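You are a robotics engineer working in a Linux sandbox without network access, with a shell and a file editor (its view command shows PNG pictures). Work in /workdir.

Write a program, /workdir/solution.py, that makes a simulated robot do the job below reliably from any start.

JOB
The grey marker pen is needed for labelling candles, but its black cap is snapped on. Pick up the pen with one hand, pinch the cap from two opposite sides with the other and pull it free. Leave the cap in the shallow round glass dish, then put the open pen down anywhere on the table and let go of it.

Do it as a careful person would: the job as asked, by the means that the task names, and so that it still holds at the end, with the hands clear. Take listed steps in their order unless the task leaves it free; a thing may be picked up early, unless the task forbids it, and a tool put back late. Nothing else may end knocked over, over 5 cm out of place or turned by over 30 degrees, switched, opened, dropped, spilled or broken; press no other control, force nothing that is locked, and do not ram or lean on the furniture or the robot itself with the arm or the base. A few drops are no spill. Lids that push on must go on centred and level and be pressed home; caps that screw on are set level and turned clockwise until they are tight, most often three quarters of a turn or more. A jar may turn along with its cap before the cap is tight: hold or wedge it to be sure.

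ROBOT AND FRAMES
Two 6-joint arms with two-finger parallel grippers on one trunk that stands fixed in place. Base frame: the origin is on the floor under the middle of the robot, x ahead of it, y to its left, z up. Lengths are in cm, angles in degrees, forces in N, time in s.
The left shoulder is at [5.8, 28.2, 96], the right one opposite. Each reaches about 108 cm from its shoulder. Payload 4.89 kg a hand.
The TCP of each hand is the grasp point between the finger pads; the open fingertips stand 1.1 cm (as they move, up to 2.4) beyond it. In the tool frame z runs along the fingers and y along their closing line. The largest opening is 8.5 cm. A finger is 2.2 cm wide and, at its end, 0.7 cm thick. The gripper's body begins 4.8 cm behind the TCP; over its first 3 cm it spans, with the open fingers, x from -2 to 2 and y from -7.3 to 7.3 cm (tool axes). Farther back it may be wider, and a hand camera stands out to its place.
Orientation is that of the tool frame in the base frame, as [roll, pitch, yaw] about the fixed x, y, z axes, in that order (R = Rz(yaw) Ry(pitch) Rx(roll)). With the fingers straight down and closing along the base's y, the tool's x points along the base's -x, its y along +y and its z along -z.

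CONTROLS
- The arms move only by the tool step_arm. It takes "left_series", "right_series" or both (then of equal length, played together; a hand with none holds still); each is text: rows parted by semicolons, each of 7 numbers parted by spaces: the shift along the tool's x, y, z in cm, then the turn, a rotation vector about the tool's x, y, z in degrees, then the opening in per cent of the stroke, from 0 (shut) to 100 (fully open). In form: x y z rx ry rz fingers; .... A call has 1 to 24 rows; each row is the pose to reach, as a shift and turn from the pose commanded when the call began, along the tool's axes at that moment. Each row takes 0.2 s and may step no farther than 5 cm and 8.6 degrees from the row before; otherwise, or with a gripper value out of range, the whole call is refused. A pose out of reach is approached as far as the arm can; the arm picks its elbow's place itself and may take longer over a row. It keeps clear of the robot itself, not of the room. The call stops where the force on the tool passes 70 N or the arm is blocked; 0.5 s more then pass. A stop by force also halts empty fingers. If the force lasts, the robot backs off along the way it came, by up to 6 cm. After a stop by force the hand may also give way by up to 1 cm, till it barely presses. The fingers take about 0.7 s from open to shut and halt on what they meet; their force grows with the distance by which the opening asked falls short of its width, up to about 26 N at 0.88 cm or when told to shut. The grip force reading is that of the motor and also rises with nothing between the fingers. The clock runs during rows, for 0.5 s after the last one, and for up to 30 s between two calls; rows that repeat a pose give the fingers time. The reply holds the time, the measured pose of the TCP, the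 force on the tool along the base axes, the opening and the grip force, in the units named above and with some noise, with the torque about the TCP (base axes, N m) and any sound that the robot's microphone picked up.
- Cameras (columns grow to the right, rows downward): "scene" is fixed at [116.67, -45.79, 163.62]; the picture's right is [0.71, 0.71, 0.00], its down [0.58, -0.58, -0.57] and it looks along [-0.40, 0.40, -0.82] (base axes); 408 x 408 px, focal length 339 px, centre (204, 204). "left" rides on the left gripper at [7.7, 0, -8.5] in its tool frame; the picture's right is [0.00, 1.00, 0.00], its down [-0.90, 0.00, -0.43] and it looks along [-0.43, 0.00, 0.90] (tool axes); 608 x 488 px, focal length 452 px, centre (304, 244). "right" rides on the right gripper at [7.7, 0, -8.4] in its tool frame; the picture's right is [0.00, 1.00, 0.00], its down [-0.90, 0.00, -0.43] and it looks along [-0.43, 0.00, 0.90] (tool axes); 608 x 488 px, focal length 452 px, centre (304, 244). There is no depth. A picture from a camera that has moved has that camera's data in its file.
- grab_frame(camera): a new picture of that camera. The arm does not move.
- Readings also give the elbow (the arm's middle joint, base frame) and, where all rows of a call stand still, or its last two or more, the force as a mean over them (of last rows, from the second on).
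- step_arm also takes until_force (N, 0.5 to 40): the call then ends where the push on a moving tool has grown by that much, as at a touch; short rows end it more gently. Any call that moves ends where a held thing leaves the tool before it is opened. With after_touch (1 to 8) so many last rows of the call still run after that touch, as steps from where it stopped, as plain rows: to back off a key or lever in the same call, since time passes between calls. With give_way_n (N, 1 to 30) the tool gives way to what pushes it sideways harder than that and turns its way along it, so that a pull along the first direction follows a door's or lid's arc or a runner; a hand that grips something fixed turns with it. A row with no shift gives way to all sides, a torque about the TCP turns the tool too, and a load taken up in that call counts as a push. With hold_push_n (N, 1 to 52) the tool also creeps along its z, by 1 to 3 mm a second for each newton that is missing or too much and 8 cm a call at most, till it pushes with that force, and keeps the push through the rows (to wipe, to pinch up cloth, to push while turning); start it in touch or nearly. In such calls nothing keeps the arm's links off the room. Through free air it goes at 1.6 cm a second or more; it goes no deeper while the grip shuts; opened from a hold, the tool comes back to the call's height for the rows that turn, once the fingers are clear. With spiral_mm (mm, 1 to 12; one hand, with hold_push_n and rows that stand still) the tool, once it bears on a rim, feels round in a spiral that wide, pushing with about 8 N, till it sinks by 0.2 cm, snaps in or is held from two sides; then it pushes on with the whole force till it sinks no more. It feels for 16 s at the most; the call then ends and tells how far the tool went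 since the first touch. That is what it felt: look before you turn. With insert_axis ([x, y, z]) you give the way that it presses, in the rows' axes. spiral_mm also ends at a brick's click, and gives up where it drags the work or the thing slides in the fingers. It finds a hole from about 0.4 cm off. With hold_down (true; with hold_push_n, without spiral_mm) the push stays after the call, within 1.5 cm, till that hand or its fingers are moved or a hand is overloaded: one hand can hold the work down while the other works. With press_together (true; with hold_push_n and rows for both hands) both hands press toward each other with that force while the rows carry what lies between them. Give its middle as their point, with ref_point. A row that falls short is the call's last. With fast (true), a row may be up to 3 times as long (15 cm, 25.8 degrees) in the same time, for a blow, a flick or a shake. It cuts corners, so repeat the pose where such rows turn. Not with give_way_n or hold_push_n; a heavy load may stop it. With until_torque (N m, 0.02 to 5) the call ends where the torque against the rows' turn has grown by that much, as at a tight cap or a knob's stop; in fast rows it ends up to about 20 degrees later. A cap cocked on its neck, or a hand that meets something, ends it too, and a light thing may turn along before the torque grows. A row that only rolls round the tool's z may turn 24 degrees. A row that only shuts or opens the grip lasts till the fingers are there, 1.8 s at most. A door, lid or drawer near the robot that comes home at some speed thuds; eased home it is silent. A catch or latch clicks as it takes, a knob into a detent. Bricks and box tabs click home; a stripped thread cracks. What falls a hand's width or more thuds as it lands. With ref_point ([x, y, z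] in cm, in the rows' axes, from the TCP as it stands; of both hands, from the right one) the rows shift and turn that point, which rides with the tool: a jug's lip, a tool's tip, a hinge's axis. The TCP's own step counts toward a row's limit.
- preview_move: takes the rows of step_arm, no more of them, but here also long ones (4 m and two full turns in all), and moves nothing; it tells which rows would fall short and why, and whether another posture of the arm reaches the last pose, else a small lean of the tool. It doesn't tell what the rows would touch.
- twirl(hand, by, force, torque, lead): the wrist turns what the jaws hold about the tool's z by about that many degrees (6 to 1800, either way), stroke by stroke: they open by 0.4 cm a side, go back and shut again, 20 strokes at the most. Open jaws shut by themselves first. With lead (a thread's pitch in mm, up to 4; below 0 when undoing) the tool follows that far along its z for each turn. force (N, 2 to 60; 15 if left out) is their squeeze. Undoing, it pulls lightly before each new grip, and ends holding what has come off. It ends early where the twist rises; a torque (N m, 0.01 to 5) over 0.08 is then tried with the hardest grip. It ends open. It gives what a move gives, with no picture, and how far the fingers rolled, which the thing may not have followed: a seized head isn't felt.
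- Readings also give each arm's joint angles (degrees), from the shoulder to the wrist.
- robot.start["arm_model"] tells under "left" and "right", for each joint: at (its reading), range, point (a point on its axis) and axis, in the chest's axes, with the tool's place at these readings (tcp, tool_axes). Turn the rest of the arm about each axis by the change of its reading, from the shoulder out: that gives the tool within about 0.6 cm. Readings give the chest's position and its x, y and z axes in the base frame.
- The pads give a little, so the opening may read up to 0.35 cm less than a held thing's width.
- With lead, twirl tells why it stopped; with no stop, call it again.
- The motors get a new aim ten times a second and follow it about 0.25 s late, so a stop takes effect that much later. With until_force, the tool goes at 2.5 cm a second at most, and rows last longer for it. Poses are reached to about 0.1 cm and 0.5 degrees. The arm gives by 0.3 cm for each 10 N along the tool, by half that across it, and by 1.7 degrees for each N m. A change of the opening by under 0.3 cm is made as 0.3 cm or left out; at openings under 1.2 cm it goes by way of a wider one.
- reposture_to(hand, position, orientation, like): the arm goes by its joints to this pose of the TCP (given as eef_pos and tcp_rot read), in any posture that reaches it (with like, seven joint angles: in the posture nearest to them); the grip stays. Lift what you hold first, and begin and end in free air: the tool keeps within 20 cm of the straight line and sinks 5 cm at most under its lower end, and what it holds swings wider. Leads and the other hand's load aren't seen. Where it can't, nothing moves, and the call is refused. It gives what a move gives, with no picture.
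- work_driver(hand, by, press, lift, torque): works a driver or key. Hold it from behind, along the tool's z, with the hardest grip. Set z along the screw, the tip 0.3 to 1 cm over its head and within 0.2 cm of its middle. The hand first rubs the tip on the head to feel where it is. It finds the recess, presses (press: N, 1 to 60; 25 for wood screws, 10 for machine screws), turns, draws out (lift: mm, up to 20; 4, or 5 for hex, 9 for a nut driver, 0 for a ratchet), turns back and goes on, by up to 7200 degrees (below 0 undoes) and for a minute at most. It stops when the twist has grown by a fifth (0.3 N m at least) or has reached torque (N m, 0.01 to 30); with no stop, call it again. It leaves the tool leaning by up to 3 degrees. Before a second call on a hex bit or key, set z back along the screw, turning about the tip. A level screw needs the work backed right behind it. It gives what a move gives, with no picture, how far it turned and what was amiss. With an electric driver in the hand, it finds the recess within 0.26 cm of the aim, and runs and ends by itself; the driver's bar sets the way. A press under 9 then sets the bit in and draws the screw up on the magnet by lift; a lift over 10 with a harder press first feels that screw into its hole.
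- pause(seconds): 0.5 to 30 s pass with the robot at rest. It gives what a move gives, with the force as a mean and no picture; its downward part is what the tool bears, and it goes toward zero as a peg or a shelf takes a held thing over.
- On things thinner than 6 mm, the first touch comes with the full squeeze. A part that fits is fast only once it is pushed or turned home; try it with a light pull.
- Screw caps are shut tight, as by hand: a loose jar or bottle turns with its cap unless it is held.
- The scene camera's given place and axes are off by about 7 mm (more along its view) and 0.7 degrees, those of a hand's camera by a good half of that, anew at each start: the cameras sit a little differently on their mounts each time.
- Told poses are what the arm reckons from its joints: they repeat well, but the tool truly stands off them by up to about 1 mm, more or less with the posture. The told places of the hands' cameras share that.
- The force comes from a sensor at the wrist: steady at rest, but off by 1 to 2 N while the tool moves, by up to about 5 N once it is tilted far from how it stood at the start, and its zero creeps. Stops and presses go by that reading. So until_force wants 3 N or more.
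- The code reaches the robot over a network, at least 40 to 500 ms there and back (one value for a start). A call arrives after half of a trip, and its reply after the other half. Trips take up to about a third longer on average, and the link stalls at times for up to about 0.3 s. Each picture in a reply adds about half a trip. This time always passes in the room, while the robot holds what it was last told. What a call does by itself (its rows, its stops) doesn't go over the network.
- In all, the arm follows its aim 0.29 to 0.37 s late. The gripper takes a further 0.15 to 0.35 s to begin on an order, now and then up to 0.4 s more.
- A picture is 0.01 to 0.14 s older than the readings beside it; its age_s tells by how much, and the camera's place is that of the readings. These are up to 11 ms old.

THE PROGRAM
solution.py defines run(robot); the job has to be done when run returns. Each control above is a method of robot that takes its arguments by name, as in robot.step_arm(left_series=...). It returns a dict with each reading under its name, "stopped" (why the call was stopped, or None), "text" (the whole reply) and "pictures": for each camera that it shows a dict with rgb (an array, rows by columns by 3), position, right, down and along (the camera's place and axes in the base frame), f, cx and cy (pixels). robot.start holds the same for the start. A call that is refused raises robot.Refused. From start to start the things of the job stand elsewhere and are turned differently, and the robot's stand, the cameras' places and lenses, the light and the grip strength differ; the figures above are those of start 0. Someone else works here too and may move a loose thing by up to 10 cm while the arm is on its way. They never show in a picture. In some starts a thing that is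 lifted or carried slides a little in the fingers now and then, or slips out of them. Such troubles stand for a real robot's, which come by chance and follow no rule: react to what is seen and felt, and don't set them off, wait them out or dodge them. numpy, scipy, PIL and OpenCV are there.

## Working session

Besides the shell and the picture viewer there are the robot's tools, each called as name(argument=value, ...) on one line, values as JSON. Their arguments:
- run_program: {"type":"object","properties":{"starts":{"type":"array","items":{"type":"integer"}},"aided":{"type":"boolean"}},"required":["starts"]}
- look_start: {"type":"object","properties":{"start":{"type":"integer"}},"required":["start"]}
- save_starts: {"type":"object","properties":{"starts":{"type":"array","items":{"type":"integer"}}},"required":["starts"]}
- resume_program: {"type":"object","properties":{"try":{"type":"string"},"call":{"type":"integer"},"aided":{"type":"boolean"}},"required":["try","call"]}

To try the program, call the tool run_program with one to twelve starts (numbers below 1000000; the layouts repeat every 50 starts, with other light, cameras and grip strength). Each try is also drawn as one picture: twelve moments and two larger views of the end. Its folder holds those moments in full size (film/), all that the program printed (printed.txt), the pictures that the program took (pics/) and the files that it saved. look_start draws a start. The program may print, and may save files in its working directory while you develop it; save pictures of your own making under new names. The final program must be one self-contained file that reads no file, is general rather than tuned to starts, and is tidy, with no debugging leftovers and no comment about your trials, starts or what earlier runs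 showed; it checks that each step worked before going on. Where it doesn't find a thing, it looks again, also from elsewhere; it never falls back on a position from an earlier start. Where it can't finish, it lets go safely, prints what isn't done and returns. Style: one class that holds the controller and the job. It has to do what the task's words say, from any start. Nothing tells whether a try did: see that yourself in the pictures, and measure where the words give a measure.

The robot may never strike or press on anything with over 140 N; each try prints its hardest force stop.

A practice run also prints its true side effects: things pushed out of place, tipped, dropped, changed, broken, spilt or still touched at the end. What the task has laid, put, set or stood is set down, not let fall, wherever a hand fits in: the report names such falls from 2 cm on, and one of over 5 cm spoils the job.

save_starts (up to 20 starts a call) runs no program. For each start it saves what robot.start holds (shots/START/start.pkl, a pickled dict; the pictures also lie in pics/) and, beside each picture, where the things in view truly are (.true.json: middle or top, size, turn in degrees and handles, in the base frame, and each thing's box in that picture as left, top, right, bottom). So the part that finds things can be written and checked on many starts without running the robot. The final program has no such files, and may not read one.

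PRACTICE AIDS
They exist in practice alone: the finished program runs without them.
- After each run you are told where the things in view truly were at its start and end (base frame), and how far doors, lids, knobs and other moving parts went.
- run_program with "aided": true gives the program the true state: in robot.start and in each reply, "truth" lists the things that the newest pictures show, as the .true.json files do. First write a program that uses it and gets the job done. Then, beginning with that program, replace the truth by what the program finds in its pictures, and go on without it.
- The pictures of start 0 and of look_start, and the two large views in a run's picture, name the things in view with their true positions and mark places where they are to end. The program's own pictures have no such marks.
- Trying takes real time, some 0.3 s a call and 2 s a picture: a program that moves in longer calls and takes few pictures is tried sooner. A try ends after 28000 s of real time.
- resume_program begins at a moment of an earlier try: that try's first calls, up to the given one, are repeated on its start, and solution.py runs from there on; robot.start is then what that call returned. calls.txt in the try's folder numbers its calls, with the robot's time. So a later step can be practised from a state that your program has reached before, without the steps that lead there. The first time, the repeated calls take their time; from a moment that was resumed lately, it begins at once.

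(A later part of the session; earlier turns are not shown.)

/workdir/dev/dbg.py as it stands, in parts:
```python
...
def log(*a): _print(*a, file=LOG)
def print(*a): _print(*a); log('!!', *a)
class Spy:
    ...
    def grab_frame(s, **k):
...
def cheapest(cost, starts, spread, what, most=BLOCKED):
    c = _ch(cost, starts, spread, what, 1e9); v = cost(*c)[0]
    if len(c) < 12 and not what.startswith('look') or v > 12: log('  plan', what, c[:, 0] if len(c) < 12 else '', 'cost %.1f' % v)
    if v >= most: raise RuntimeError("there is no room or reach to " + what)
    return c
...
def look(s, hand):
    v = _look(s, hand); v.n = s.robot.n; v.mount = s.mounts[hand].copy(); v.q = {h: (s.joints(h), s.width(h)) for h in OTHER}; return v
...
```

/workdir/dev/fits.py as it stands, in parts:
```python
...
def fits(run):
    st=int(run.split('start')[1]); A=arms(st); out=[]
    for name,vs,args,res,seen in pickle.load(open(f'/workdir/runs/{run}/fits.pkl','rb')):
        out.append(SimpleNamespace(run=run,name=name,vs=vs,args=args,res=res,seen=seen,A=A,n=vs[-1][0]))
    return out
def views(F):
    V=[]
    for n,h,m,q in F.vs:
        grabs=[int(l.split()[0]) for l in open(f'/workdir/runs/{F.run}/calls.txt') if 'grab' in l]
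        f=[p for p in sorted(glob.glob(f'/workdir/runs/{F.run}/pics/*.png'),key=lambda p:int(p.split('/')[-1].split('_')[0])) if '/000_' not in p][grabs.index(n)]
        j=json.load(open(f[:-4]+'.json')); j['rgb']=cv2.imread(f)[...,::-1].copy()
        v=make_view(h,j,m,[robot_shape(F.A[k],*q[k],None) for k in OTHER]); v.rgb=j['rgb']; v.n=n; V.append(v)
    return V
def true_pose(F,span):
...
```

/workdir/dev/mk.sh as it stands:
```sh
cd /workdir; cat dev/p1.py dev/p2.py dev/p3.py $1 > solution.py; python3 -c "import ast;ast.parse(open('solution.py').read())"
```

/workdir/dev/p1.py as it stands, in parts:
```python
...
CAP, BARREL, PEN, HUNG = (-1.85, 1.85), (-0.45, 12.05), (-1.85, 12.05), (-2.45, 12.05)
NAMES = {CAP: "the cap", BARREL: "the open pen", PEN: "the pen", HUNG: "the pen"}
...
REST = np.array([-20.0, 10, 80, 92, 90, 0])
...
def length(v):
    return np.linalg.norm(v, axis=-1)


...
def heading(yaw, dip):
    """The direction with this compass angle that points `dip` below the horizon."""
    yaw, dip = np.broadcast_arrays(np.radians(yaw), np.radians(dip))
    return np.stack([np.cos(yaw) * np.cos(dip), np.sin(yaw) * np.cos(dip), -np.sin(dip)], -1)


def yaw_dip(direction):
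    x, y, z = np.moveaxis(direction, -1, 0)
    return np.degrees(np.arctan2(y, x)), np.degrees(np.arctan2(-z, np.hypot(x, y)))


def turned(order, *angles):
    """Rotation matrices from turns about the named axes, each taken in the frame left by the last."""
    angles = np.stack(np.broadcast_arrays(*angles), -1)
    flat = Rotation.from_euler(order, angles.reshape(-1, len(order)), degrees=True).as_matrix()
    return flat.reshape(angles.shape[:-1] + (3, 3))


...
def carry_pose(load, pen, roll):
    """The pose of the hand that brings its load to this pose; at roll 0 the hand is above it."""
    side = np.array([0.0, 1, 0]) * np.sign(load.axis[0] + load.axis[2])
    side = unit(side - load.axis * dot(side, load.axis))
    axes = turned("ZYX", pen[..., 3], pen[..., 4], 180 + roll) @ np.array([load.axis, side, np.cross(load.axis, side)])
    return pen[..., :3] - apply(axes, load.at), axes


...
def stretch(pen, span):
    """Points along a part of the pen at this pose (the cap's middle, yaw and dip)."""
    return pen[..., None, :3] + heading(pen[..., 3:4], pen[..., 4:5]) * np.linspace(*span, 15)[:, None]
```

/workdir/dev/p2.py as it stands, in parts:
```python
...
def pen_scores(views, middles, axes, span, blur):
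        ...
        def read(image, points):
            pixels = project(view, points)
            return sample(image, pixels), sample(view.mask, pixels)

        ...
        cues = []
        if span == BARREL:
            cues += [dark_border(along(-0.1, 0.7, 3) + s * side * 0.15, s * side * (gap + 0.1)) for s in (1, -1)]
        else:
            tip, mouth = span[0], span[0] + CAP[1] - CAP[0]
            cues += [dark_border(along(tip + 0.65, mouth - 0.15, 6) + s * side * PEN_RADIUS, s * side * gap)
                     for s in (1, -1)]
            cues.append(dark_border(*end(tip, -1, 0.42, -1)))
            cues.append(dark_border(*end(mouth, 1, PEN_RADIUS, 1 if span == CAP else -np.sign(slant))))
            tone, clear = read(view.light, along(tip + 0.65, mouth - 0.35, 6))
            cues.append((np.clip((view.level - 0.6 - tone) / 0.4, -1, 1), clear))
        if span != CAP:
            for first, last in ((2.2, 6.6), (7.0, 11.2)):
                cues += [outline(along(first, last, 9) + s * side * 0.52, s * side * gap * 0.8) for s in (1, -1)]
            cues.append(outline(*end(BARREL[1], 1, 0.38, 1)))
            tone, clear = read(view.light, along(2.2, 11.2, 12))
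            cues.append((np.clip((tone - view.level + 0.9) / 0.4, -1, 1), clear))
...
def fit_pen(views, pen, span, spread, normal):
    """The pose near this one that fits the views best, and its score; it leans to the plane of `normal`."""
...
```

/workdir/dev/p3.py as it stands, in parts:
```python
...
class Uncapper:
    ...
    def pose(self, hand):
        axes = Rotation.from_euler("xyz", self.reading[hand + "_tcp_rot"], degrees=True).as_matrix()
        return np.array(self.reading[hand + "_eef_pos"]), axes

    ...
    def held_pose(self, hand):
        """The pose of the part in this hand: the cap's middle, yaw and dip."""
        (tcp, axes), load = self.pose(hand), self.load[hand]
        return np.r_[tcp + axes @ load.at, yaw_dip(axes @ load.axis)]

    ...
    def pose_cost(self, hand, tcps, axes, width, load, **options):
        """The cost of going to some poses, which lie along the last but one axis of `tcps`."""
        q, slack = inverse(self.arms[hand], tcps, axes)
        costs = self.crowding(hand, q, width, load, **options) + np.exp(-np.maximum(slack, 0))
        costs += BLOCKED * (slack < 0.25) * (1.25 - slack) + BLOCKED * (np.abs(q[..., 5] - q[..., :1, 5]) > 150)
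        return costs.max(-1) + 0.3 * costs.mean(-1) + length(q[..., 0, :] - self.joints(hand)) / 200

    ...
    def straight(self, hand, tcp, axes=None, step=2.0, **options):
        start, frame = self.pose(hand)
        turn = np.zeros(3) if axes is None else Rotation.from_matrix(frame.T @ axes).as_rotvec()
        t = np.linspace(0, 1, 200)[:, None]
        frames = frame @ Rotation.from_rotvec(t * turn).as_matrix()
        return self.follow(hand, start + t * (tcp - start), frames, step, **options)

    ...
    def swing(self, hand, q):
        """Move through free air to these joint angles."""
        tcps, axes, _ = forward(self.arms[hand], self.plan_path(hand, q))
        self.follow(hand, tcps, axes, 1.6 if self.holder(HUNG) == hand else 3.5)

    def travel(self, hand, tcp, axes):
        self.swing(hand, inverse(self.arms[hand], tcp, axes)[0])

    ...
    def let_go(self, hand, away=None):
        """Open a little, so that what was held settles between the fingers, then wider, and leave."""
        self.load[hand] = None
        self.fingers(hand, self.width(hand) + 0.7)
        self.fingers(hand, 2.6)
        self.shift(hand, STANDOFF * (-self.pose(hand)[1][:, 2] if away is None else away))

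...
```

View /tmp/o.png

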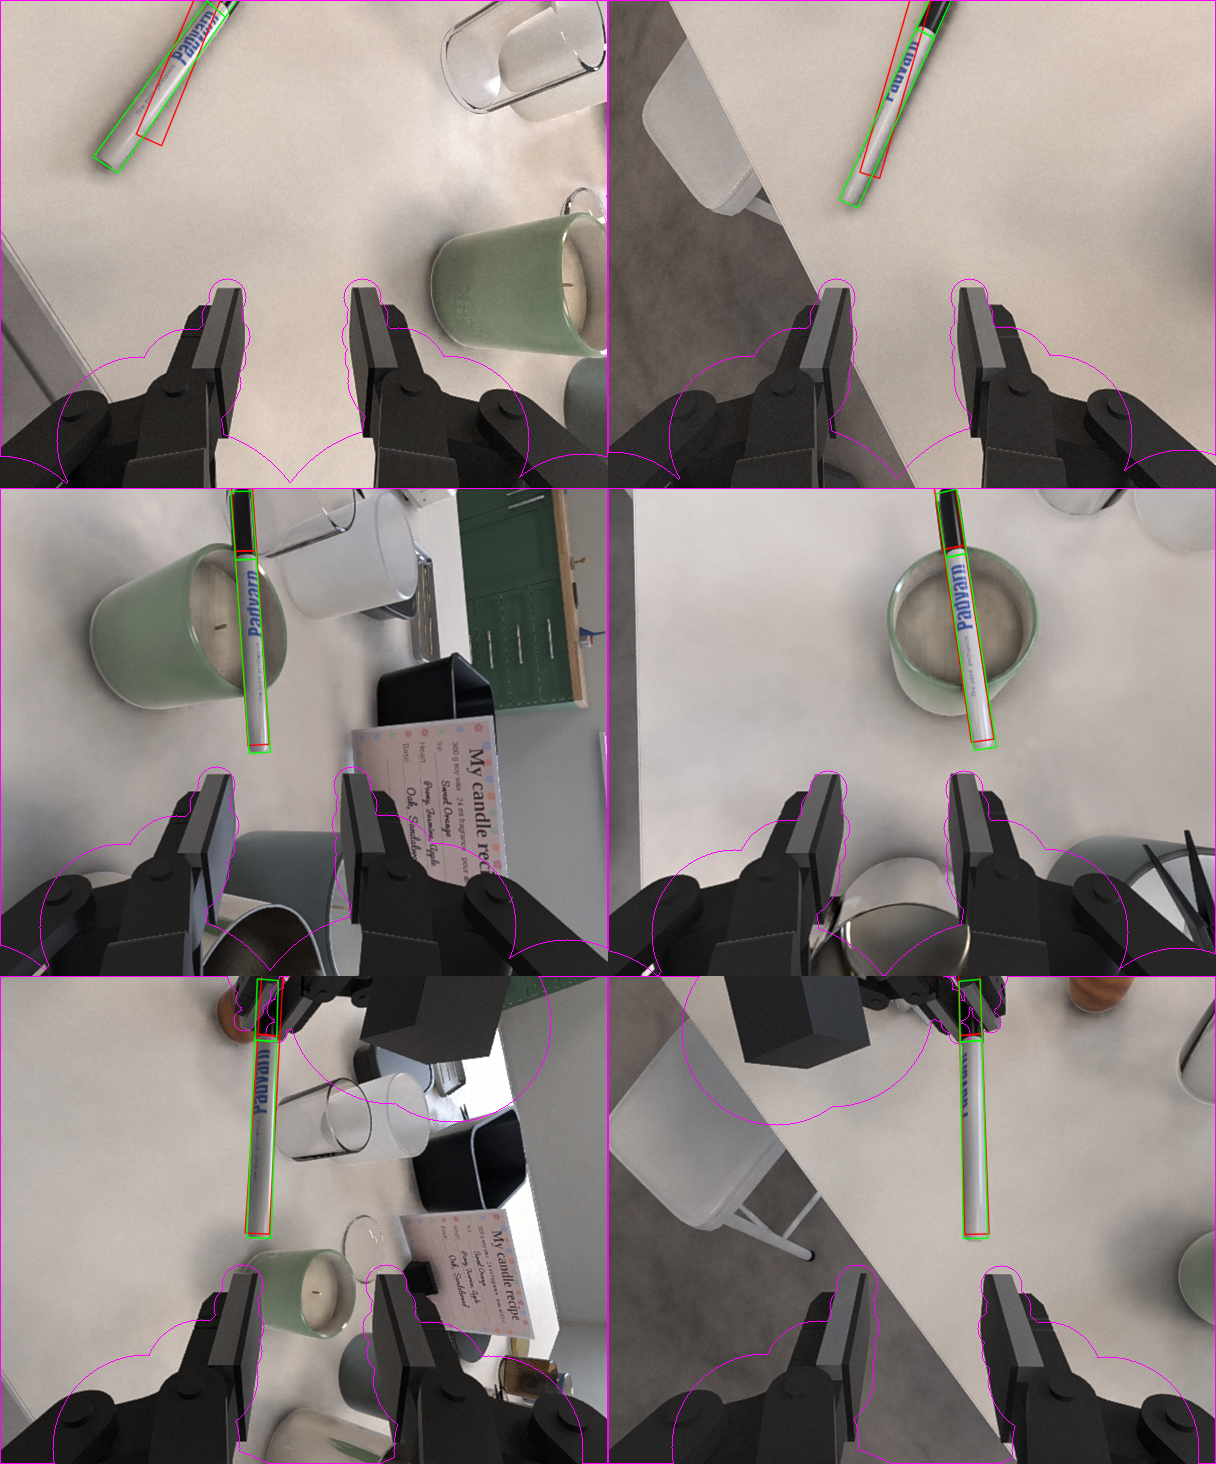

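```bash
cd /workdir && sed -i 's/1 if span == CAP else -np.sign(slant))/1 if span == CAP else np.sign(slant))/' dev/p2.py && cat > dev/evfit.py <<'E'
exec(open('/workdir/dev/fits.py').read())
def dataset(pats):
    D=[]
    for r in sorted(sum([glob.glob('/workdir/runs/'+p) for p in pats],[])):
        run=r.split('/')[-1]
        if not os.path.exists(r+'/fits.pkl'): continue
        k=0
        for F in fits(run):
            if F.name=='fit_pen' and len(F.vs)==2 and F.res[1]>.62:
                tp=true_pose(F,F.args[1]); k+=1
                if tp is not None and k<7 and F.args[1]!=HUNG: F.tp=tp; F.V=views(F); D.append(F)
    return D
def err(p,tp,span):
    a,b=stretch(p,span)[[0,-1]],stretch(tp,span)[[0,-1]]; ax=heading(*tp[3:]); e=a-b; al=e@ax
    return np.r_[al.mean(),length(e-al[:,None]*ax),p[4]-tp[4]]
def evaluate(D,show=False):
    E=[]
    for F in D:
        p,s=fit_pen(F.V,*F.args); e=err(p,F.tp,F.args[1]); E.append(np.r_[e,s,abs(F.args[3][2])>.999])
        if show: print(F.run,F.n,NAMES[F.args[1]],'lying' if E[-1][-1] else 'held ',e,'%.2f'%s)
    E=np.array(E)
    for k in (1,0):
        X=E[E[:,-1]==k]; print('  ','lying' if k else 'held ',len(X),'rms al/front/rear/dip',np.sqrt((X[:,:4]**2).mean(0)),'max',np.abs(X[:,:4]).max(0),'score min %.2f mean %.2f'%(X[:,4].min(),X[:,4].mean()),flush=True)
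E
cat > /tmp/a.py <<'E'
exec(open('/workdir/dev/evfit.py').read())
D=dataset(['019*','020*']); evaluate(D,True)
E
python3 /tmp/a.py
```

```text
019_start0 104 the pen lying [-0.03  0.26  0.28 -1.66] 0.78
019_start0 117 the pen held  [-0.2   0.04  0.02 -0.08] 0.86
019_start1 104 the pen lying [-0.13  0.17  0.14 -0.01] 0.83
019_start1 117 the pen held  [-0.17  0.31  0.06 -0.74] 0.83
019_start13 105 the pen lying [0.02 0.11 0.2  0.01] 0.89
019_start13 118 the pen held  [-0.07  0.32  0.11 -0.93] 0.74
019_start13 156 the open pen lying [-0.08  0.09  0.54 -0.04] 0.81
019_start15 105 the pen lying [-0.17  0.08  0.13 -0.01] 0.92
019_start15 118 the pen held  [-0.16  0.13  0.14 -0.19] 0.78
019_start15 158 the open pen lying [-0.01  0.02  0.03 -0.  ] 0.86
020_start0 104 the pen lying [-0.2   0.18  0.13 -0.11] 0.88
020_start0 116 the pen held  [ 0.23  0.19  0.05 -0.78] 0.79
020_start0 132 the pen held  [-0.16  0.16  0.04 -0.13] 0.72
020_start1 104 the pen lying [-0.08  0.23  0.11 -0.05] 0.85
020_start1 116 the pen held  [0.28 0.1  0.17 0.51] 0.77
020_start1 132 the pen held  [-0.07  0.12  0.11 -0.54] 0.77
020_start6 104 the pen lying [-0.07  0.25  0.14 -0.22] 0.86
020_start6 116 the pen held  [0.27 0.18 0.23 0.97] 0.79
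020_start6 239 the pen lying [-0.16  0.36  0.07  0.47] 0.83
020_start6 251 the pen lying [-0.14  0.11  0.09 -0.05] 0.81
020_start6 263 the pen lying [-0.12  0.24  0.17 -0.17] 0.84
020_start6 275 the pen lying [-0.13  0.26  0.16  0.12] 0.85
020_start9 104 the pen lying [-0.06  0.2   0.12 -0.05] 0.86
020_start9 116 the pen held  [0.17 0.14 0.13 0.66] 0.74
020_start9 132 the pen held  [-0.09  0.22  0.05  0.75] 0.76
   lying 14 rms al/front/rear/dip [0.12 0.2  0.2  0.47] max [0.2  0.36 0.54 1.66] score min 0.78 mean 0.85
   held  11 rms al/front/rear/dip [0.18 0.19 0.12 0.64] max [0.28 0.32 0.23 0.97] score min 0.72 mean 0.78
```

```bash
cd /workdir && cat > dev/x.py <<'E'

RESUME[:] = ['020_start0', 137]
def rel(u, tag, cam='right'):
    r = u.robot.r.grab_frame(camera=cam); u.robot.n += 1; T = {t['name']: t for t in r['truth']}
    if 'marker cap' in T and 'marker pen' in T:
        p, c = T['marker pen'], T['marker cap']; d = np.array(c['centre']) - p['centre']
        log(tag, 'off %.2f' % (length(d) - 5.8), 'pen tilt', p['tilt'], 'cap tilt', c['tilt'], 'line dip %.1f' % yaw_dip(d)[1], 'cap', c['centre'], 'FL', u.reading['left_contact_force'], 'FR', u.reading['right_contact_force'])
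    else: log(tag, 'not seen', list(T)[:4])
def act(u):
    pen = u.held_pose('right'); ax = heading(*pen[3:]); seat = u.pose('left')[0] + pen[:3] - u.held_pose('left')[:3]
    rel(u, 'pulled')
    for d in (3.0, 2.0, 1.5, 1.2, 1.0, 0.8, 0.6, 0.45, 0.3, 0.15, 0.0, -0.15, -0.3, -0.5, -0.7, -0.3, 0, 0.2, 0.4, 0.6, 0.8, 1.0):
        u.straight('left', seat - d * ax, None, 0.3); u.reading = u.robot.pause(seconds=0.5)
        F = np.array(u.reading['left_contact_force']); log('  d %.2f measured %.2f axial F %.1f' % (d, (seat - u.pose('left')[0]) @ ax, F @ ax), end='') if False else None
        rel(u, 'd %.2f meas %.2f Fax %.1f' % (d, (seat - u.pose('left')[0]) @ ax, F @ ax))
ACT[0] = act
E
sh dev/mk.sh "dev/dbg.py dev/x.py"
```

```text
(no output)
```

resume_program(try="020_start0", call=137, aided=true)

```text
start 0: the program ran to its end; ended at 339 s after 68 calls; force stops 0; side effects: marker is still touched; marker/cap is still touched; picture: runs/021_start0/film.png
truly, at the start (base frame, cm): marker pen middle [97.0, 7.2, 85.0], turned 0.0 degrees; glass dish middle [117.0, -17.2, 76.7], turned -83.0 degrees; round scale tare key middle [81.4, -22.7, 77.8], slid to -0.0 (shut 0.0, open 0.1); round scale power key middle [81.2, -31.2, 77.8], slid to -0.0 (shut 0.0, open 0.1)
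truly, at the end (base frame, cm): marker pen middle [87.5, 25.3, 96.2], turned -15.0 degrees; glass dish middle [117.0, -17.2, 76.7], turned -83.0 degrees; marker cap middle [91.6, 30.6, 95.6], turned -16.0 degrees; wooden pot middle [106.1, 33.4, 79.0], turned -90.0 degrees; candle middle [97.0, 8.0, 80.3], turned -90.0 degrees; small clear jar middle [108.2, 21.2, 80.3], turned -90.0 degrees; hot plate plug middle [99.7, 53.0, 83.8], turned 90.0 degrees; white candle jar middle [116.4, 18.5, 81.1], turned -90.0 degrees; tall steel jug middle [90.7, -8.6, 82.1], turned -29.0 degrees; hot plate cord middle [114.2, 50.4, 76.8]; wick holder middle [105.6, -9.7, 86.5], turned -78.0 degrees; wick middle [105.5, -9.5, 84.5], turned -90.0 degrees; grey candle jar middle [105.5, -9.5, 81.1], turned -90.0 degrees; wick holder middle [127.0, 35.0, 76.4], turned 0.0 degrees; black box lid middle [130.6, 22.6, 79.6], turned -88.0 degrees; black box middle [130.6, 22.6, 77.9], turned -88.0 degrees
truly, parts that move: round scale tare key slides from 0 (shut) to 1 (open) mm: -0 at the start, -0 to -0 on the way, -0 at the end; round scale power key slides from 0 (shut) to 1 (open) mm: -0 at the start, -0 to -0 on the way, -0 at the end; thermometer trigger slides from 0 (shut) to 5 (open) mm: -0 at the start, -0 to -0 on the way, -0 at the end
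end calls 205 t 338 cpu 1
```

```bash
cd /workdir && cut -c1-170 runs/021_start0/log.txt
```

```text
pulled off 4.57 pen tilt 95 cap tilt 95 line dip 4.4 cap [93.8, 33.5, 95.4] FL [-0.1, -0.3, 0.3] FR [-3.8, -1.4, -0.1]
d 3.00 meas 3.02 Fax -0.7 off 2.99 pen tilt 95 cap tilt 95 line dip 4.6 cap [92.9, 32.2, 95.5] FL [0.4, 0.6, 0.5] FR [-3.6, -1.1, -0.1]
d 2.00 meas 2.00 Fax -0.1 off 1.99 pen tilt 95 cap tilt 95 line dip 5.2 cap [92.3, 31.4, 95.5] FL [0.4, -0.2, -0.3] FR [-3.6, -1.1, -0.2]
d 1.50 meas 1.51 Fax -0.1 off 1.43 pen tilt 95 cap tilt 95 line dip 5.6 cap [91.9, 31.0, 95.5] FL [0.5, -0.2, 0.1] FR [-3.7, -1.2, -0.1]
d 1.20 meas 1.21 Fax -0.1 off 1.22 pen tilt 95 cap tilt 95 line dip 5.7 cap [91.8, 30.8, 95.5] FL [0.2, 0.0, 0.2] FR [-3.9, -1.3, -0.3]
d 1.00 meas 1.00 Fax -0.2 off 0.99 pen tilt 95 cap tilt 95 line dip 5.1 cap [91.7, 30.6, 95.6] FL [0.1, 0.2, 0.7] FR [-3.8, -0.9, -0.6]
d 0.80 meas 0.78 Fax -0.2 off 0.77 pen tilt 95 cap tilt 95 line dip 5.2 cap [91.6, 30.4, 95.6] FL [0.0, 0.3, 0.2] FR [-3.7, -1.1, -0.5]
d 0.60 meas 0.59 Fax 0.3 off 0.57 pen tilt 95 cap tilt 95 line dip 5.4 cap [91.4, 30.3, 95.6] FL [-0.5, 0.0, 0.5] FR [-3.9, -1.0, -0.2]
d 0.45 meas 0.52 Fax -0.1 off 0.43 pen tilt 95 cap tilt 95 line dip 5.5 cap [91.3, 30.2, 95.6] FL [0.1, 0.0, 0.2] FR [-3.8, -0.7, -0.5]
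d 0.30 meas 0.28 Fax 0.1 off 0.27 pen tilt 95 cap tilt 95 line dip 5.7 cap [91.3, 30.0, 95.6] FL [-0.3, 0.1, 0.3] FR [-3.5, -1.1, -0.7]
d 0.15 meas 0.13 Fax -0.7 off 0.07 pen tilt 95 cap tilt 95 line dip 5.9 cap [91.1, 29.9, 95.6] FL [0.2, 0.8, 0.4] FR [-3.9, -0.9, -0.7]
d 0.00 meas 0.07 Fax -2.4 off 0.21 pen tilt 95 cap tilt 95 line dip 5.7 cap [91.1, 29.9, 95.6] FL [1.4, 1.9, 0.0] FR [-5.4, -2.7, -0.7]
d -0.15 meas -0.08 Fax -5.9 off 0.07 pen tilt 95 cap tilt 95 line dip 5.9 cap [91.0, 29.7, 95.6] FL [3.7, 4.6, -0.1] FR [-8.1, -5.6, -0.1]
d -0.30 meas -0.14 Fax -8.7 off 0.13 pen tilt 95 cap tilt 94 line dip 5.8 cap [91.0, 29.7, 95.6] FL [5.6, 6.7, -0.3] FR [-9.3, -7.5, -0.3]
    >> 178 left None ['heard: snap'] [90.79, 29.78, 96.95] F [8.2, 9.3, -0.6] w 1.05 0.96
d -0.50 meas -0.36 Fax -12.1 off 0.00 pen tilt 95 cap tilt 94 line dip 4.9 cap [90.8, 29.6, 95.7] FL [8.2, 9.0, -0.2] FR [-11.6, -10.3, 0.0]
d -0.70 meas -0.53 Fax -18.3 off 0.01 pen tilt 95 cap tilt 94 line dip 5.9 cap [90.7, 29.4, 95.7] FL [11.7, 14.1, -0.3] FR [-15.6, -15.6, 0.4]
d -0.30 meas -0.43 Fax -14.0 off 0.01 pen tilt 95 cap tilt 94 line dip 5.9 cap [90.8, 29.5, 95.6] FL [8.4, 11.3, 1.0] FR [-12.6, -13.0, -0.5]
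d 0.00 meas -0.25 Fax -7.8 off 0.01 pen tilt 95 cap tilt 95 line dip 5.9 cap [90.9, 29.6, 95.5] FL [3.7, 7.0, 0.0] FR [-8.1, -8.4, -1.1]
d 0.20 meas -0.05 Fax -0.5 off 0.07 pen tilt 95 cap tilt 95 line dip 5.9 cap [91.1, 29.8, 95.6] FL [-0.8, 1.3, 0.5] FR [-3.5, -3.3, -0.4]
d 0.40 meas 0.19 Fax 6.1 off -0.01 pen tilt 95 cap tilt 95 line dip 5.9 cap [91.2, 29.9, 95.6] FL [-5.1, -3.7, 0.7] FR [0.6, 1.6, -0.5]
    >> 196 left None ['heard: pop'] [91.52, 30.73, 96.86] F [-0.4, -0.5, 0.5] w 1.05 0.96
d 0.60 meas 0.83 Fax 0.5 off 0.79 pen tilt 95 cap tilt 95 line dip 5.2 cap [91.5, 30.5, 95.6] FL [-0.3, -0.4, 0.4] FR [-3.9, -0.8, -0.2]
d 0.80 meas 0.83 Fax 0.9 off 0.79 pen tilt 95 cap tilt 95 line dip 5.2 cap [91.5, 30.5, 95.6] FL [-0.4, -0.8, 0.6] FR [-3.6, -0.9, -0.1]
d 1.00 meas 0.93 Fax 0.8 off 0.93 pen tilt 95 cap tilt 95 line dip 5.1 cap [91.6, 30.6, 95.6] FL [-0.4, -0.6, 0.8] FR [-3.9, -0.9, -0.2]
      truth 205 marker pen [87.5 25.3 96.2] -15.0 95
      truth 205 glass dish [117.  -17.2  76.7] -83.0 0
      truth 205 marker cap [91.6 30.6 95.6] -16.0 95
!! end calls 205 t 338 cpu 1
```

```bash
cd /workdir && cat > dev/x.py <<'E'

RESUME[:] = ['020_start0', 137]
def rel(u, tag, cam='right'):
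    r = u.robot.r.grab_frame(camera=cam); u.robot.n += 1; T = {t['name']: t for t in r['truth']}
    if 'marker cap' in T and 'marker pen' in T:
        p, c = T['marker pen'], T['marker cap']; d = np.array(c['centre']) - p['centre']
        log(tag, 'off %.2f' % (length(d) - 5.8), 'pen tilt', p['tilt'], 'cap tilt', c['tilt'], 'line dip %.1f' % yaw_dip(d)[1], 'cap', c['centre'])
        return length(d) - 5.8
    else: log(tag, 'not seen', list(T)[:4]); return 9
def act(u):
    pen = u.held_pose('right'); ax = heading(*pen[3:]); seat = u.pose('left')[0] + pen[:3] - u.held_pose('left')[:3]
    u.straight('left', seat - 1 * ax, None, 0.8)
    u.straight('left', seat + 0.6 * ax, None, 0.2, until_force=4)
    u.straight('left', seat - 0.25 * ax, None, 0.2); rel(u, 'hung')
    u.load['right'].span = HUNG; u.let_go('left'); rel(u, 'let go'); u.swing('left', REST)
    load = u.load['right']
    for slope in (15, 20, 23, 26, 29, 32, 35, 38, 41, 44, 48, 52, 56, 60):
        pose = np.r_[92, 28, 80, pen[3], -slope]
        tcp, axes = carry_pose(load, pose, 0)
        if slope == 15: u.travel('right', tcp, axes)
        else: u.straight('right', tcp, axes, 0.8)
        rel(u, 'slope %d' % slope); u.reading = u.robot.pause(seconds=4)
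        if rel(u, '    +4s') > 2.5: break
ACT[0] = act
E
sh dev/mk.sh "dev/dbg.py dev/x.py"
```

```text
(no output)
```

resume_program(try="020_start0", call=137, aided=true)

```text
start 0: the program ran to its end; ended at 292 s after 13 calls; force stops 0; side effects: marker is still touched; picture: runs/022_start0/film.png
truly, at the start (base frame, cm): marker pen middle [97.0, 7.2, 85.0], turned 0.0 degrees; glass dish middle [117.0, -17.2, 76.7], turned -83.0 degrees; round scale tare key middle [81.4, -22.7, 77.8], slid to -0.0 (shut 0.0, open 0.1); round scale power key middle [81.2, -31.2, 77.8], slid to -0.0 (shut 0.0, open 0.1)
truly, at the end (base frame, cm): marker pen middle [86.2, 27.8, 90.7], turned 1.0 degrees; glass dish middle [117.0, -17.2, 76.7], turned -83.0 degrees; marker cap middle [89.7, 32.6, 88.9], turned 28.0 degrees; candle middle [97.0, 8.0, 80.3], turned -90.0 degrees; small clear jar middle [108.2, 21.2, 80.3], turned -90.0 degrees; wooden pot middle [106.1, 33.4, 79.0], turned -90.0 degrees; tall steel jug middle [90.7, -8.6, 82.1], turned -29.0 degrees; white candle jar middle [116.4, 18.5, 81.1], turned -90.0 degrees; hot plate plug middle [99.7, 53.0, 83.8], turned 90.0 degrees; wick holder middle [105.6, -9.7, 86.5], turned -78.0 degrees; wick middle [105.5, -9.5, 84.5], turned -90.0 degrees; grey candle jar middle [105.5, -9.5, 81.1], turned -90.0 degrees; hot plate cord middle [114.2, 50.4, 76.8]
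truly, parts that move: round scale tare key slides from 0 (shut) to 1 (open) mm: -0 at the start, -0 to -0 on the way, -0 at the end; round scale power key slides from 0 (shut) to 1 (open) mm: -0 at the start, -0 to -0 on the way, -0 at the end
                                    ~~~~~~~~~~~~~~~~~~~~~~~~~^^^
  File "solution.py", line 1394, in act
    if slope == 15: u.travel('right', tcp, axes)
                    ~~~~~~~~^^^^^^^^^^^^^^^^^^^^
  File "solution.py", line 932, in travel
    self.swing(hand, inverse(self.arms[hand], tcp, axes)[0])
    ~~~~~~~~~~^^^^^^^^^^^^^^^^^^^^^^^^^^^^^^^^^^^^^^^^^^^^^^
  File "solution.py", line 929, in swing
    self.follow(hand, tcps, axes, 1.6 if self.holder(HUNG) == hand else 3.5)
    ~~~~~~~~~~~^^^^^^^^^^^^^^^^^^^^^^^^^^^^^^^^^^^^^^^^^^^^^^^^^^^^^^^^^^^^^
  File "solution.py", line 913, in follow
    raise RuntimeError("the %s arm was held up" % hand)
RuntimeError: the right arm was held up

end calls 150 t 291 cpu 1
```

```bash
cd /workdir && cut -c1-170 runs/022_start0/log.txt
```

```text
    >> 139 left stopped in row 9 (left hand): the force on the tool changed by as much [] [91.01, 30.03, 96.86] F [0.7, 0.7, 0.5] w 1.05 0.96
hung off 0.43 pen tilt 95 cap tilt 95 line dip 5.5 cap [91.2, 30.1, 95.6]
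[141 t=273] let_go left
let go off 0.39 pen tilt 95 cap tilt 104 line dip 8.4 cap [91.2, 30.0, 95.3]
    >> 148 right stopped in row 10 (right hand): the arm was blocked (forearm on someth ['the right forearm leant on something, up to 26 N', 'stops so far: 1'] [83.47, 20
    >> 149 right None ['stops so far: 1'] [82.55, 22.64, 91.97] F [-3.0, -1.5, -0.8] w 2.64 0.96
!!                                     ~~~~~~~~~~~~~~~~~~~~~~~~~^^^
  File "solution.py", line 1394, in act
    if slope == 15: u.travel('right', tcp, axes)
                    ~~~~~~~~^^^^^^^^^^^^^^^^^^^^
  File "solution.py", line 932, in travel
    self.swing(hand, inverse(self.arms[hand], tcp, axes)[0])
    ~~~~~~~~~~^^^^^^^^^^^^^^^^^^^^^^^^^^^^^^^^^^^^^^^^^^^^^^
  File "solution.py", line 929, in swing
    self.follow(hand, tcps, axes, 1.6 if self.holder(HUNG) == hand else 3.5)
    ~~~~~~~~~~~^^^^^^^^^^^^^^^^^^^^^^^^^^^^^^^^^^^^^^^^^^^^^^^^^^^^^^^^^^^^^
  File "solution.py", line 913, in follow
    raise RuntimeError("the %s arm was held up" % hand)
RuntimeError: the right arm was held up

      truth 150 marker pen [86.2 27.8 90.7] 1.0 104
      truth 150 glass dish [117.  -17.2  76.7] -83.0 0
      truth 150 marker cap [89.7 32.6 88.9] 28.0 114
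!! end calls 150 t 291 cpu 1
```

```bash
cd /workdir && python3 - <<'E'
s=open('dev/x.py').read()
s=s.replace("""    for slope in (15,""","""    S = np.array([15., 30, 45, 60])
    def cost(x, y, z, yaw): return u.pose_cost('right', *carry_pose(load, np.stack(np.broadcast_arrays(x[:, None], y[:, None], z[:, None], yaw[:, None], -S), -1), 0), 1.0, load) + .1 * z
    x, y, z, yaw = u.cheapest(cost, [(92, 20, 90, -150)], (5, 5, 4, 15), 'try')[:, 0]
    for slope in (15,""").replace("np.r_[92, 28, 80, pen[3], -slope]","np.r_[x, y, z, yaw, -slope]").replace("seat - 0.25 * ax","seat - OFF * ax")
open('dev/x.py','w').write(s+"OFF = 0.05\n")
E
sh dev/mk.sh "dev/dbg.py dev/x.py"
```

```text
(no output)
```

resume_program(try="020_start0", call=137, aided=true)

```text
start 0: the program ran to its end; ended at 326 s after 34 calls; force stops 0; side effects: marker/cap on the floor; marker is still touched; picture: runs/023_start0/film.png
truly, at the start (base frame, cm): marker pen middle [97.0, 7.2, 85.0], turned 0.0 degrees; glass dish middle [117.0, -17.2, 76.7], turned -83.0 degrees; round scale tare key middle [81.4, -22.7, 77.8], slid to -0.0 (shut 0.0, open 0.1); round scale power key middle [81.2, -31.2, 77.8], slid to -0.0 (shut 0.0, open 0.1)
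truly, at the end (base frame, cm): marker pen middle [74.8, 30.6, 91.5], turned 38.0 degrees; glass dish middle [117.0, -17.2, 76.7], turned -83.0 degrees; candle middle [97.0, 8.0, 80.3], turned -90.0 degrees; wooden pot middle [106.1, 33.4, 79.0], turned -90.0 degrees; small clear jar middle [108.2, 21.2, 80.3], turned -90.0 degrees; hot plate plug middle [99.7, 53.0, 83.8], turned 90.0 degrees; tall steel jug middle [90.7, -8.6, 82.1], turned -29.0 degrees
truly, parts that move: round scale tare key slides from 0 (shut) to 1 (open) mm: -0 at the start, -0 to -0 on the way, -0 at the end; round scale power key slides from 0 (shut) to 1 (open) mm: -0 at the start, -0 to -0 on the way, -0 at the end
end calls 171 t 325 cpu 1
```

```bash
cd /workdir && cut -c1-170 runs/023_start0/log.txt
```

```text
    >> 139 left stopped in row 9 (left hand): the force on the tool changed by as much [] [91.04, 30.03, 96.86] F [0.0, 0.3, 0.7] w 1.05 0.96
hung off 0.13 pen tilt 95 cap tilt 95 line dip 5.8 cap [91.1, 29.8, 95.6]
[141 t=273] let_go left
let go off 0.31 pen tilt 95 cap tilt 101 line dip 7.5 cap [91.1, 30.0, 95.4]
  plan try [  76.33   35.68   88.38 -105.75] cost 9.1
slope 15 off 0.24 pen tilt 107 cap tilt 113 line dip 19.3 cap [76.3, 35.4, 87.9]
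    +4s off 0.24 pen tilt 107 cap tilt 113 line dip 19.3 cap [76.3, 35.4, 87.9]
slope 20 off 0.31 pen tilt 112 cap tilt 118 line dip 24.1 cap [76.2, 35.5, 87.9]
    +4s off 0.31 pen tilt 112 cap tilt 118 line dip 24.1 cap [76.2, 35.5, 87.9]
slope 23 off 0.32 pen tilt 116 cap tilt 122 line dip 28.3 cap [76.2, 35.3, 87.8]
    +4s off 0.32 pen tilt 116 cap tilt 122 line dip 28.3 cap [76.2, 35.4, 87.8]
slope 26 off 0.33 pen tilt 118 cap tilt 124 line dip 30.4 cap [76.3, 35.4, 88.0]
    +4s off 0.81 pen tilt 118 cap tilt 131 line dip 32.0 cap [76.4, 35.7, 87.6]
slope 29 off 0.79 pen tilt 121 cap tilt 134 line dip 35.2 cap [76.3, 35.7, 87.6]
    +4s off 0.79 pen tilt 121 cap tilt 134 line dip 35.2 cap [76.3, 35.7, 87.6]
    >> 167 right None ['heard: thud'] [73.41, 25.31, 94.91] F [-2.8, -2.5, -0.5] w 2.64 0.96
slope 32 not seen ['marker pen', 'glass dish', 'candle', 'wooden pot']
    >> 169 right None ['heard: thud, thud'] [73.42, 25.31, 94.9] F [-2.7, -2.5, 0.0] w 2.64 0.96
    +4s not seen ['marker pen', 'glass dish', 'candle', 'wooden pot']
      truth 171 marker pen [74.8 30.6 91.5] 38.0 124
      truth 171 glass dish [117.  -17.2  76.7] -83.0 0
!! end calls 171 t 325 cpu 1
```

```bash
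cd /workdir && cat > dev/x.py <<'E'

RESUME[:] = ['020_start0', 137]
def act(u):
    pen = u.held_pose('right'); A = turned('ZY', *pen[3:]); ax = A[:, 0]; seat = u.pose('left')[0] + pen[:3] - u.held_pose('left')[:3]
    u.look('right'); u.look('left')
    for dy, dz in ((0,0),(.1, 0), (.2, 0), (.3, 0), (.45, 0), (-.1, 0), (-.2, 0), (-.3, 0), (0, 0), (0, .1), (0, .2), (0, .3), (0, 0), (0, -.1), (0, -.2), (0, -.3), (0, 0)):
        aim = seat + A[:, 1] * dy + A[:, 2] * dz
        u.straight('left', aim - 3.2 * ax, None, 0.8)
        t = u.straight('left', aim + 0.6 * ax, None, 0.2, until_force=4); e = (u.pose('left')[0] - seat) @ A
        r = u.robot.r.grab_frame(camera='right'); T = {t['name']: t for t in r['truth']}
        log('PECK', dy, dz, t, e, [(T[n]['centre'], T[n]['tilt']) for n in ('marker pen', 'marker cap') if n in T])
        u.straight('left', aim - 3.2 * ax, None, 0.8)
ACT[0] = act
E
sh dev/mk.sh "dev/dbg.py dev/x.py"
```

```text
(no output)
```

resume_program(try="020_start0", call=137, aided=true)

```text
start 0: the program ran to its end; ended at 425 s after 82 calls; force stops 0; side effects: marker is still touched; marker/cap is still touched; picture: runs/024_start0/film.png
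truly, at the start (base frame, cm): marker pen middle [97.0, 7.2, 85.0], turned 0.0 degrees; glass dish middle [117.0, -17.2, 76.7], turned -83.0 degrees; round scale tare key middle [81.4, -22.7, 77.8], slid to -0.0 (shut 0.0, open 0.1); round scale power key middle [81.2, -31.2, 77.8], slid to -0.0 (shut 0.0, open 0.1)
truly, at the end (base frame, cm): marker pen middle [86.5, 24.2, 96.3], turned -15.0 degrees; glass dish middle [117.0, -17.2, 76.7], turned -83.0 degrees; marker cap middle [93.0, 32.2, 95.5], turned -16.0 degrees; wooden pot middle [106.1, 33.4, 79.0], turned -90.0 degrees; candle middle [97.0, 8.0, 80.3], turned -90.0 degrees; hot plate plug middle [99.7, 53.0, 83.8], turned 90.0 degrees; small clear jar middle [108.2, 21.2, 80.3], turned -90.0 degrees; white candle jar middle [116.4, 18.5, 81.1], turned -90.0 degrees; tall steel jug middle [90.7, -8.6, 82.1], turned -29.0 degrees; hot plate cord middle [114.2, 50.4, 76.8]; wick holder middle [105.6, -9.7, 86.5], turned -78.0 degrees; wick middle [105.5, -9.5, 84.5], turned -90.0 degrees; wick holder middle [127.0, 35.0, 76.4], turned 0.0 degrees; grey candle jar middle [105.5, -9.5, 81.1], turned -90.0 degrees; black box lid middle [130.6, 22.6, 79.6], turned -88.0 degrees; black box middle [130.6, 22.6, 77.9], turned -88.0 degrees
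truly, parts that move: round scale tare key slides from 0 (shut) to 1 (open) mm: -0 at the start, -0 to -0 on the way, -0 at the end; round scale power key slides from 0 (shut) to 1 (open) mm: -0 at the start, -0 to -0 on the way, -0 at the end
end calls 202 t 424 cpu 1
```

```bash
cd /workdir && grep "PECK\|heard" runs/024_start0/log.txt | cut -c1-170; python3 - <<'E'
import cv2,glob,numpy as np
F=[f for f in sorted(glob.glob('/workdir/runs/024_start0/pics/*.png')) if '/000' not in f][:2]; print(F)
cv2.imwrite('/tmp/o.png',np.hstack([cv2.resize(cv2.imread(f)[0:330,180:430],None,fx=2.4,fy=2.4,interpolation=cv2.INTER_CUBIC) for f in F]))
E
```

```text
PECK 0 0 True [ 0.   -0.02 -0.  ] [([87.4, 25.2, 96.2], 95), ([91.0, 29.8, 95.6], 95)]
PECK 0.1 0 True [-0.76  0.13  0.05] [([87.3, 25.1, 96.2], 95), ([91.6, 30.3, 95.6], 95)]
PECK 0.2 0 True [-1.94  0.22  0.06] [([87.2, 25.0, 96.2], 95), ([92.4, 31.2, 95.6], 95)]
PECK 0.3 0 True [-1.83  0.26  0.01] [([87.2, 25.0, 96.2], 95), ([92.4, 31.1, 95.5], 95)]
PECK 0.45 0 True [-1.75  0.45  0.07] [([87.1, 24.9, 96.2], 95), ([92.5, 30.9, 95.6], 95)]
PECK -0.1 0 False [ 0.47 -0.07  0.01] [([87.1, 24.8, 96.2], 95), ([90.7, 29.5, 95.6], 95)]
PECK -0.2 0 True [ 0.48 -0.17  0.02] [([87.0, 24.8, 96.2], 95), ([90.6, 29.5, 95.6], 95)]
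PECK -0.3 0 True [-0.24 -0.32 -0.02] [([87.0, 24.8, 96.3], 95), ([91.0, 30.2, 95.6], 95)]
PECK 0 0 True [-0.13 -0.03 -0.05] [([86.9, 24.7, 96.3], 95), ([91.1, 29.9, 95.6], 95)]
PECK 0 0.1 False [ 0.62 -0.02  0.06] [([87.0, 24.7, 96.3], 95), ([90.7, 29.3, 95.7], 95)]
PECK 0 0.2 True [-0.1  -0.    0.18] [([86.9, 24.6, 96.3], 95), ([91.1, 29.9, 95.8], 95)]
PECK 0 0.3 True [-1.23 -0.04  0.36] [([86.7, 24.5, 96.3], 95), ([91.8, 30.8, 95.9], 95)]
PECK 0 0 True [ 0.14  0.04 -0.05] [([86.7, 24.5, 96.3], 95), ([91.0, 29.7, 95.6], 95)]
PECK 0 -0.1 True [ 0.28 -0.02 -0.09] [([86.6, 24.4, 96.3], 95), ([90.9, 29.6, 95.5], 95)]
PECK 0 -0.2 True [ 0.42 -0.01 -0.15] [([86.6, 24.2, 96.3], 95), ([90.8, 29.5, 95.5], 95)]
PECK 0 -0.3 True [-0.78  0.04 -0.24] [([86.5, 24.1, 96.3], 95), ([91.5, 30.4, 95.3], 95)]
PECK 0 0 False [ 0.56 -0.04 -0.01] [([86.5, 24.1, 96.3], 95), ([90.7, 29.4, 95.6], 95)]
['/workdir/runs/024_start0/pics/169_right.png', '/workdir/runs/024_start0/pics/170_left.png']
```

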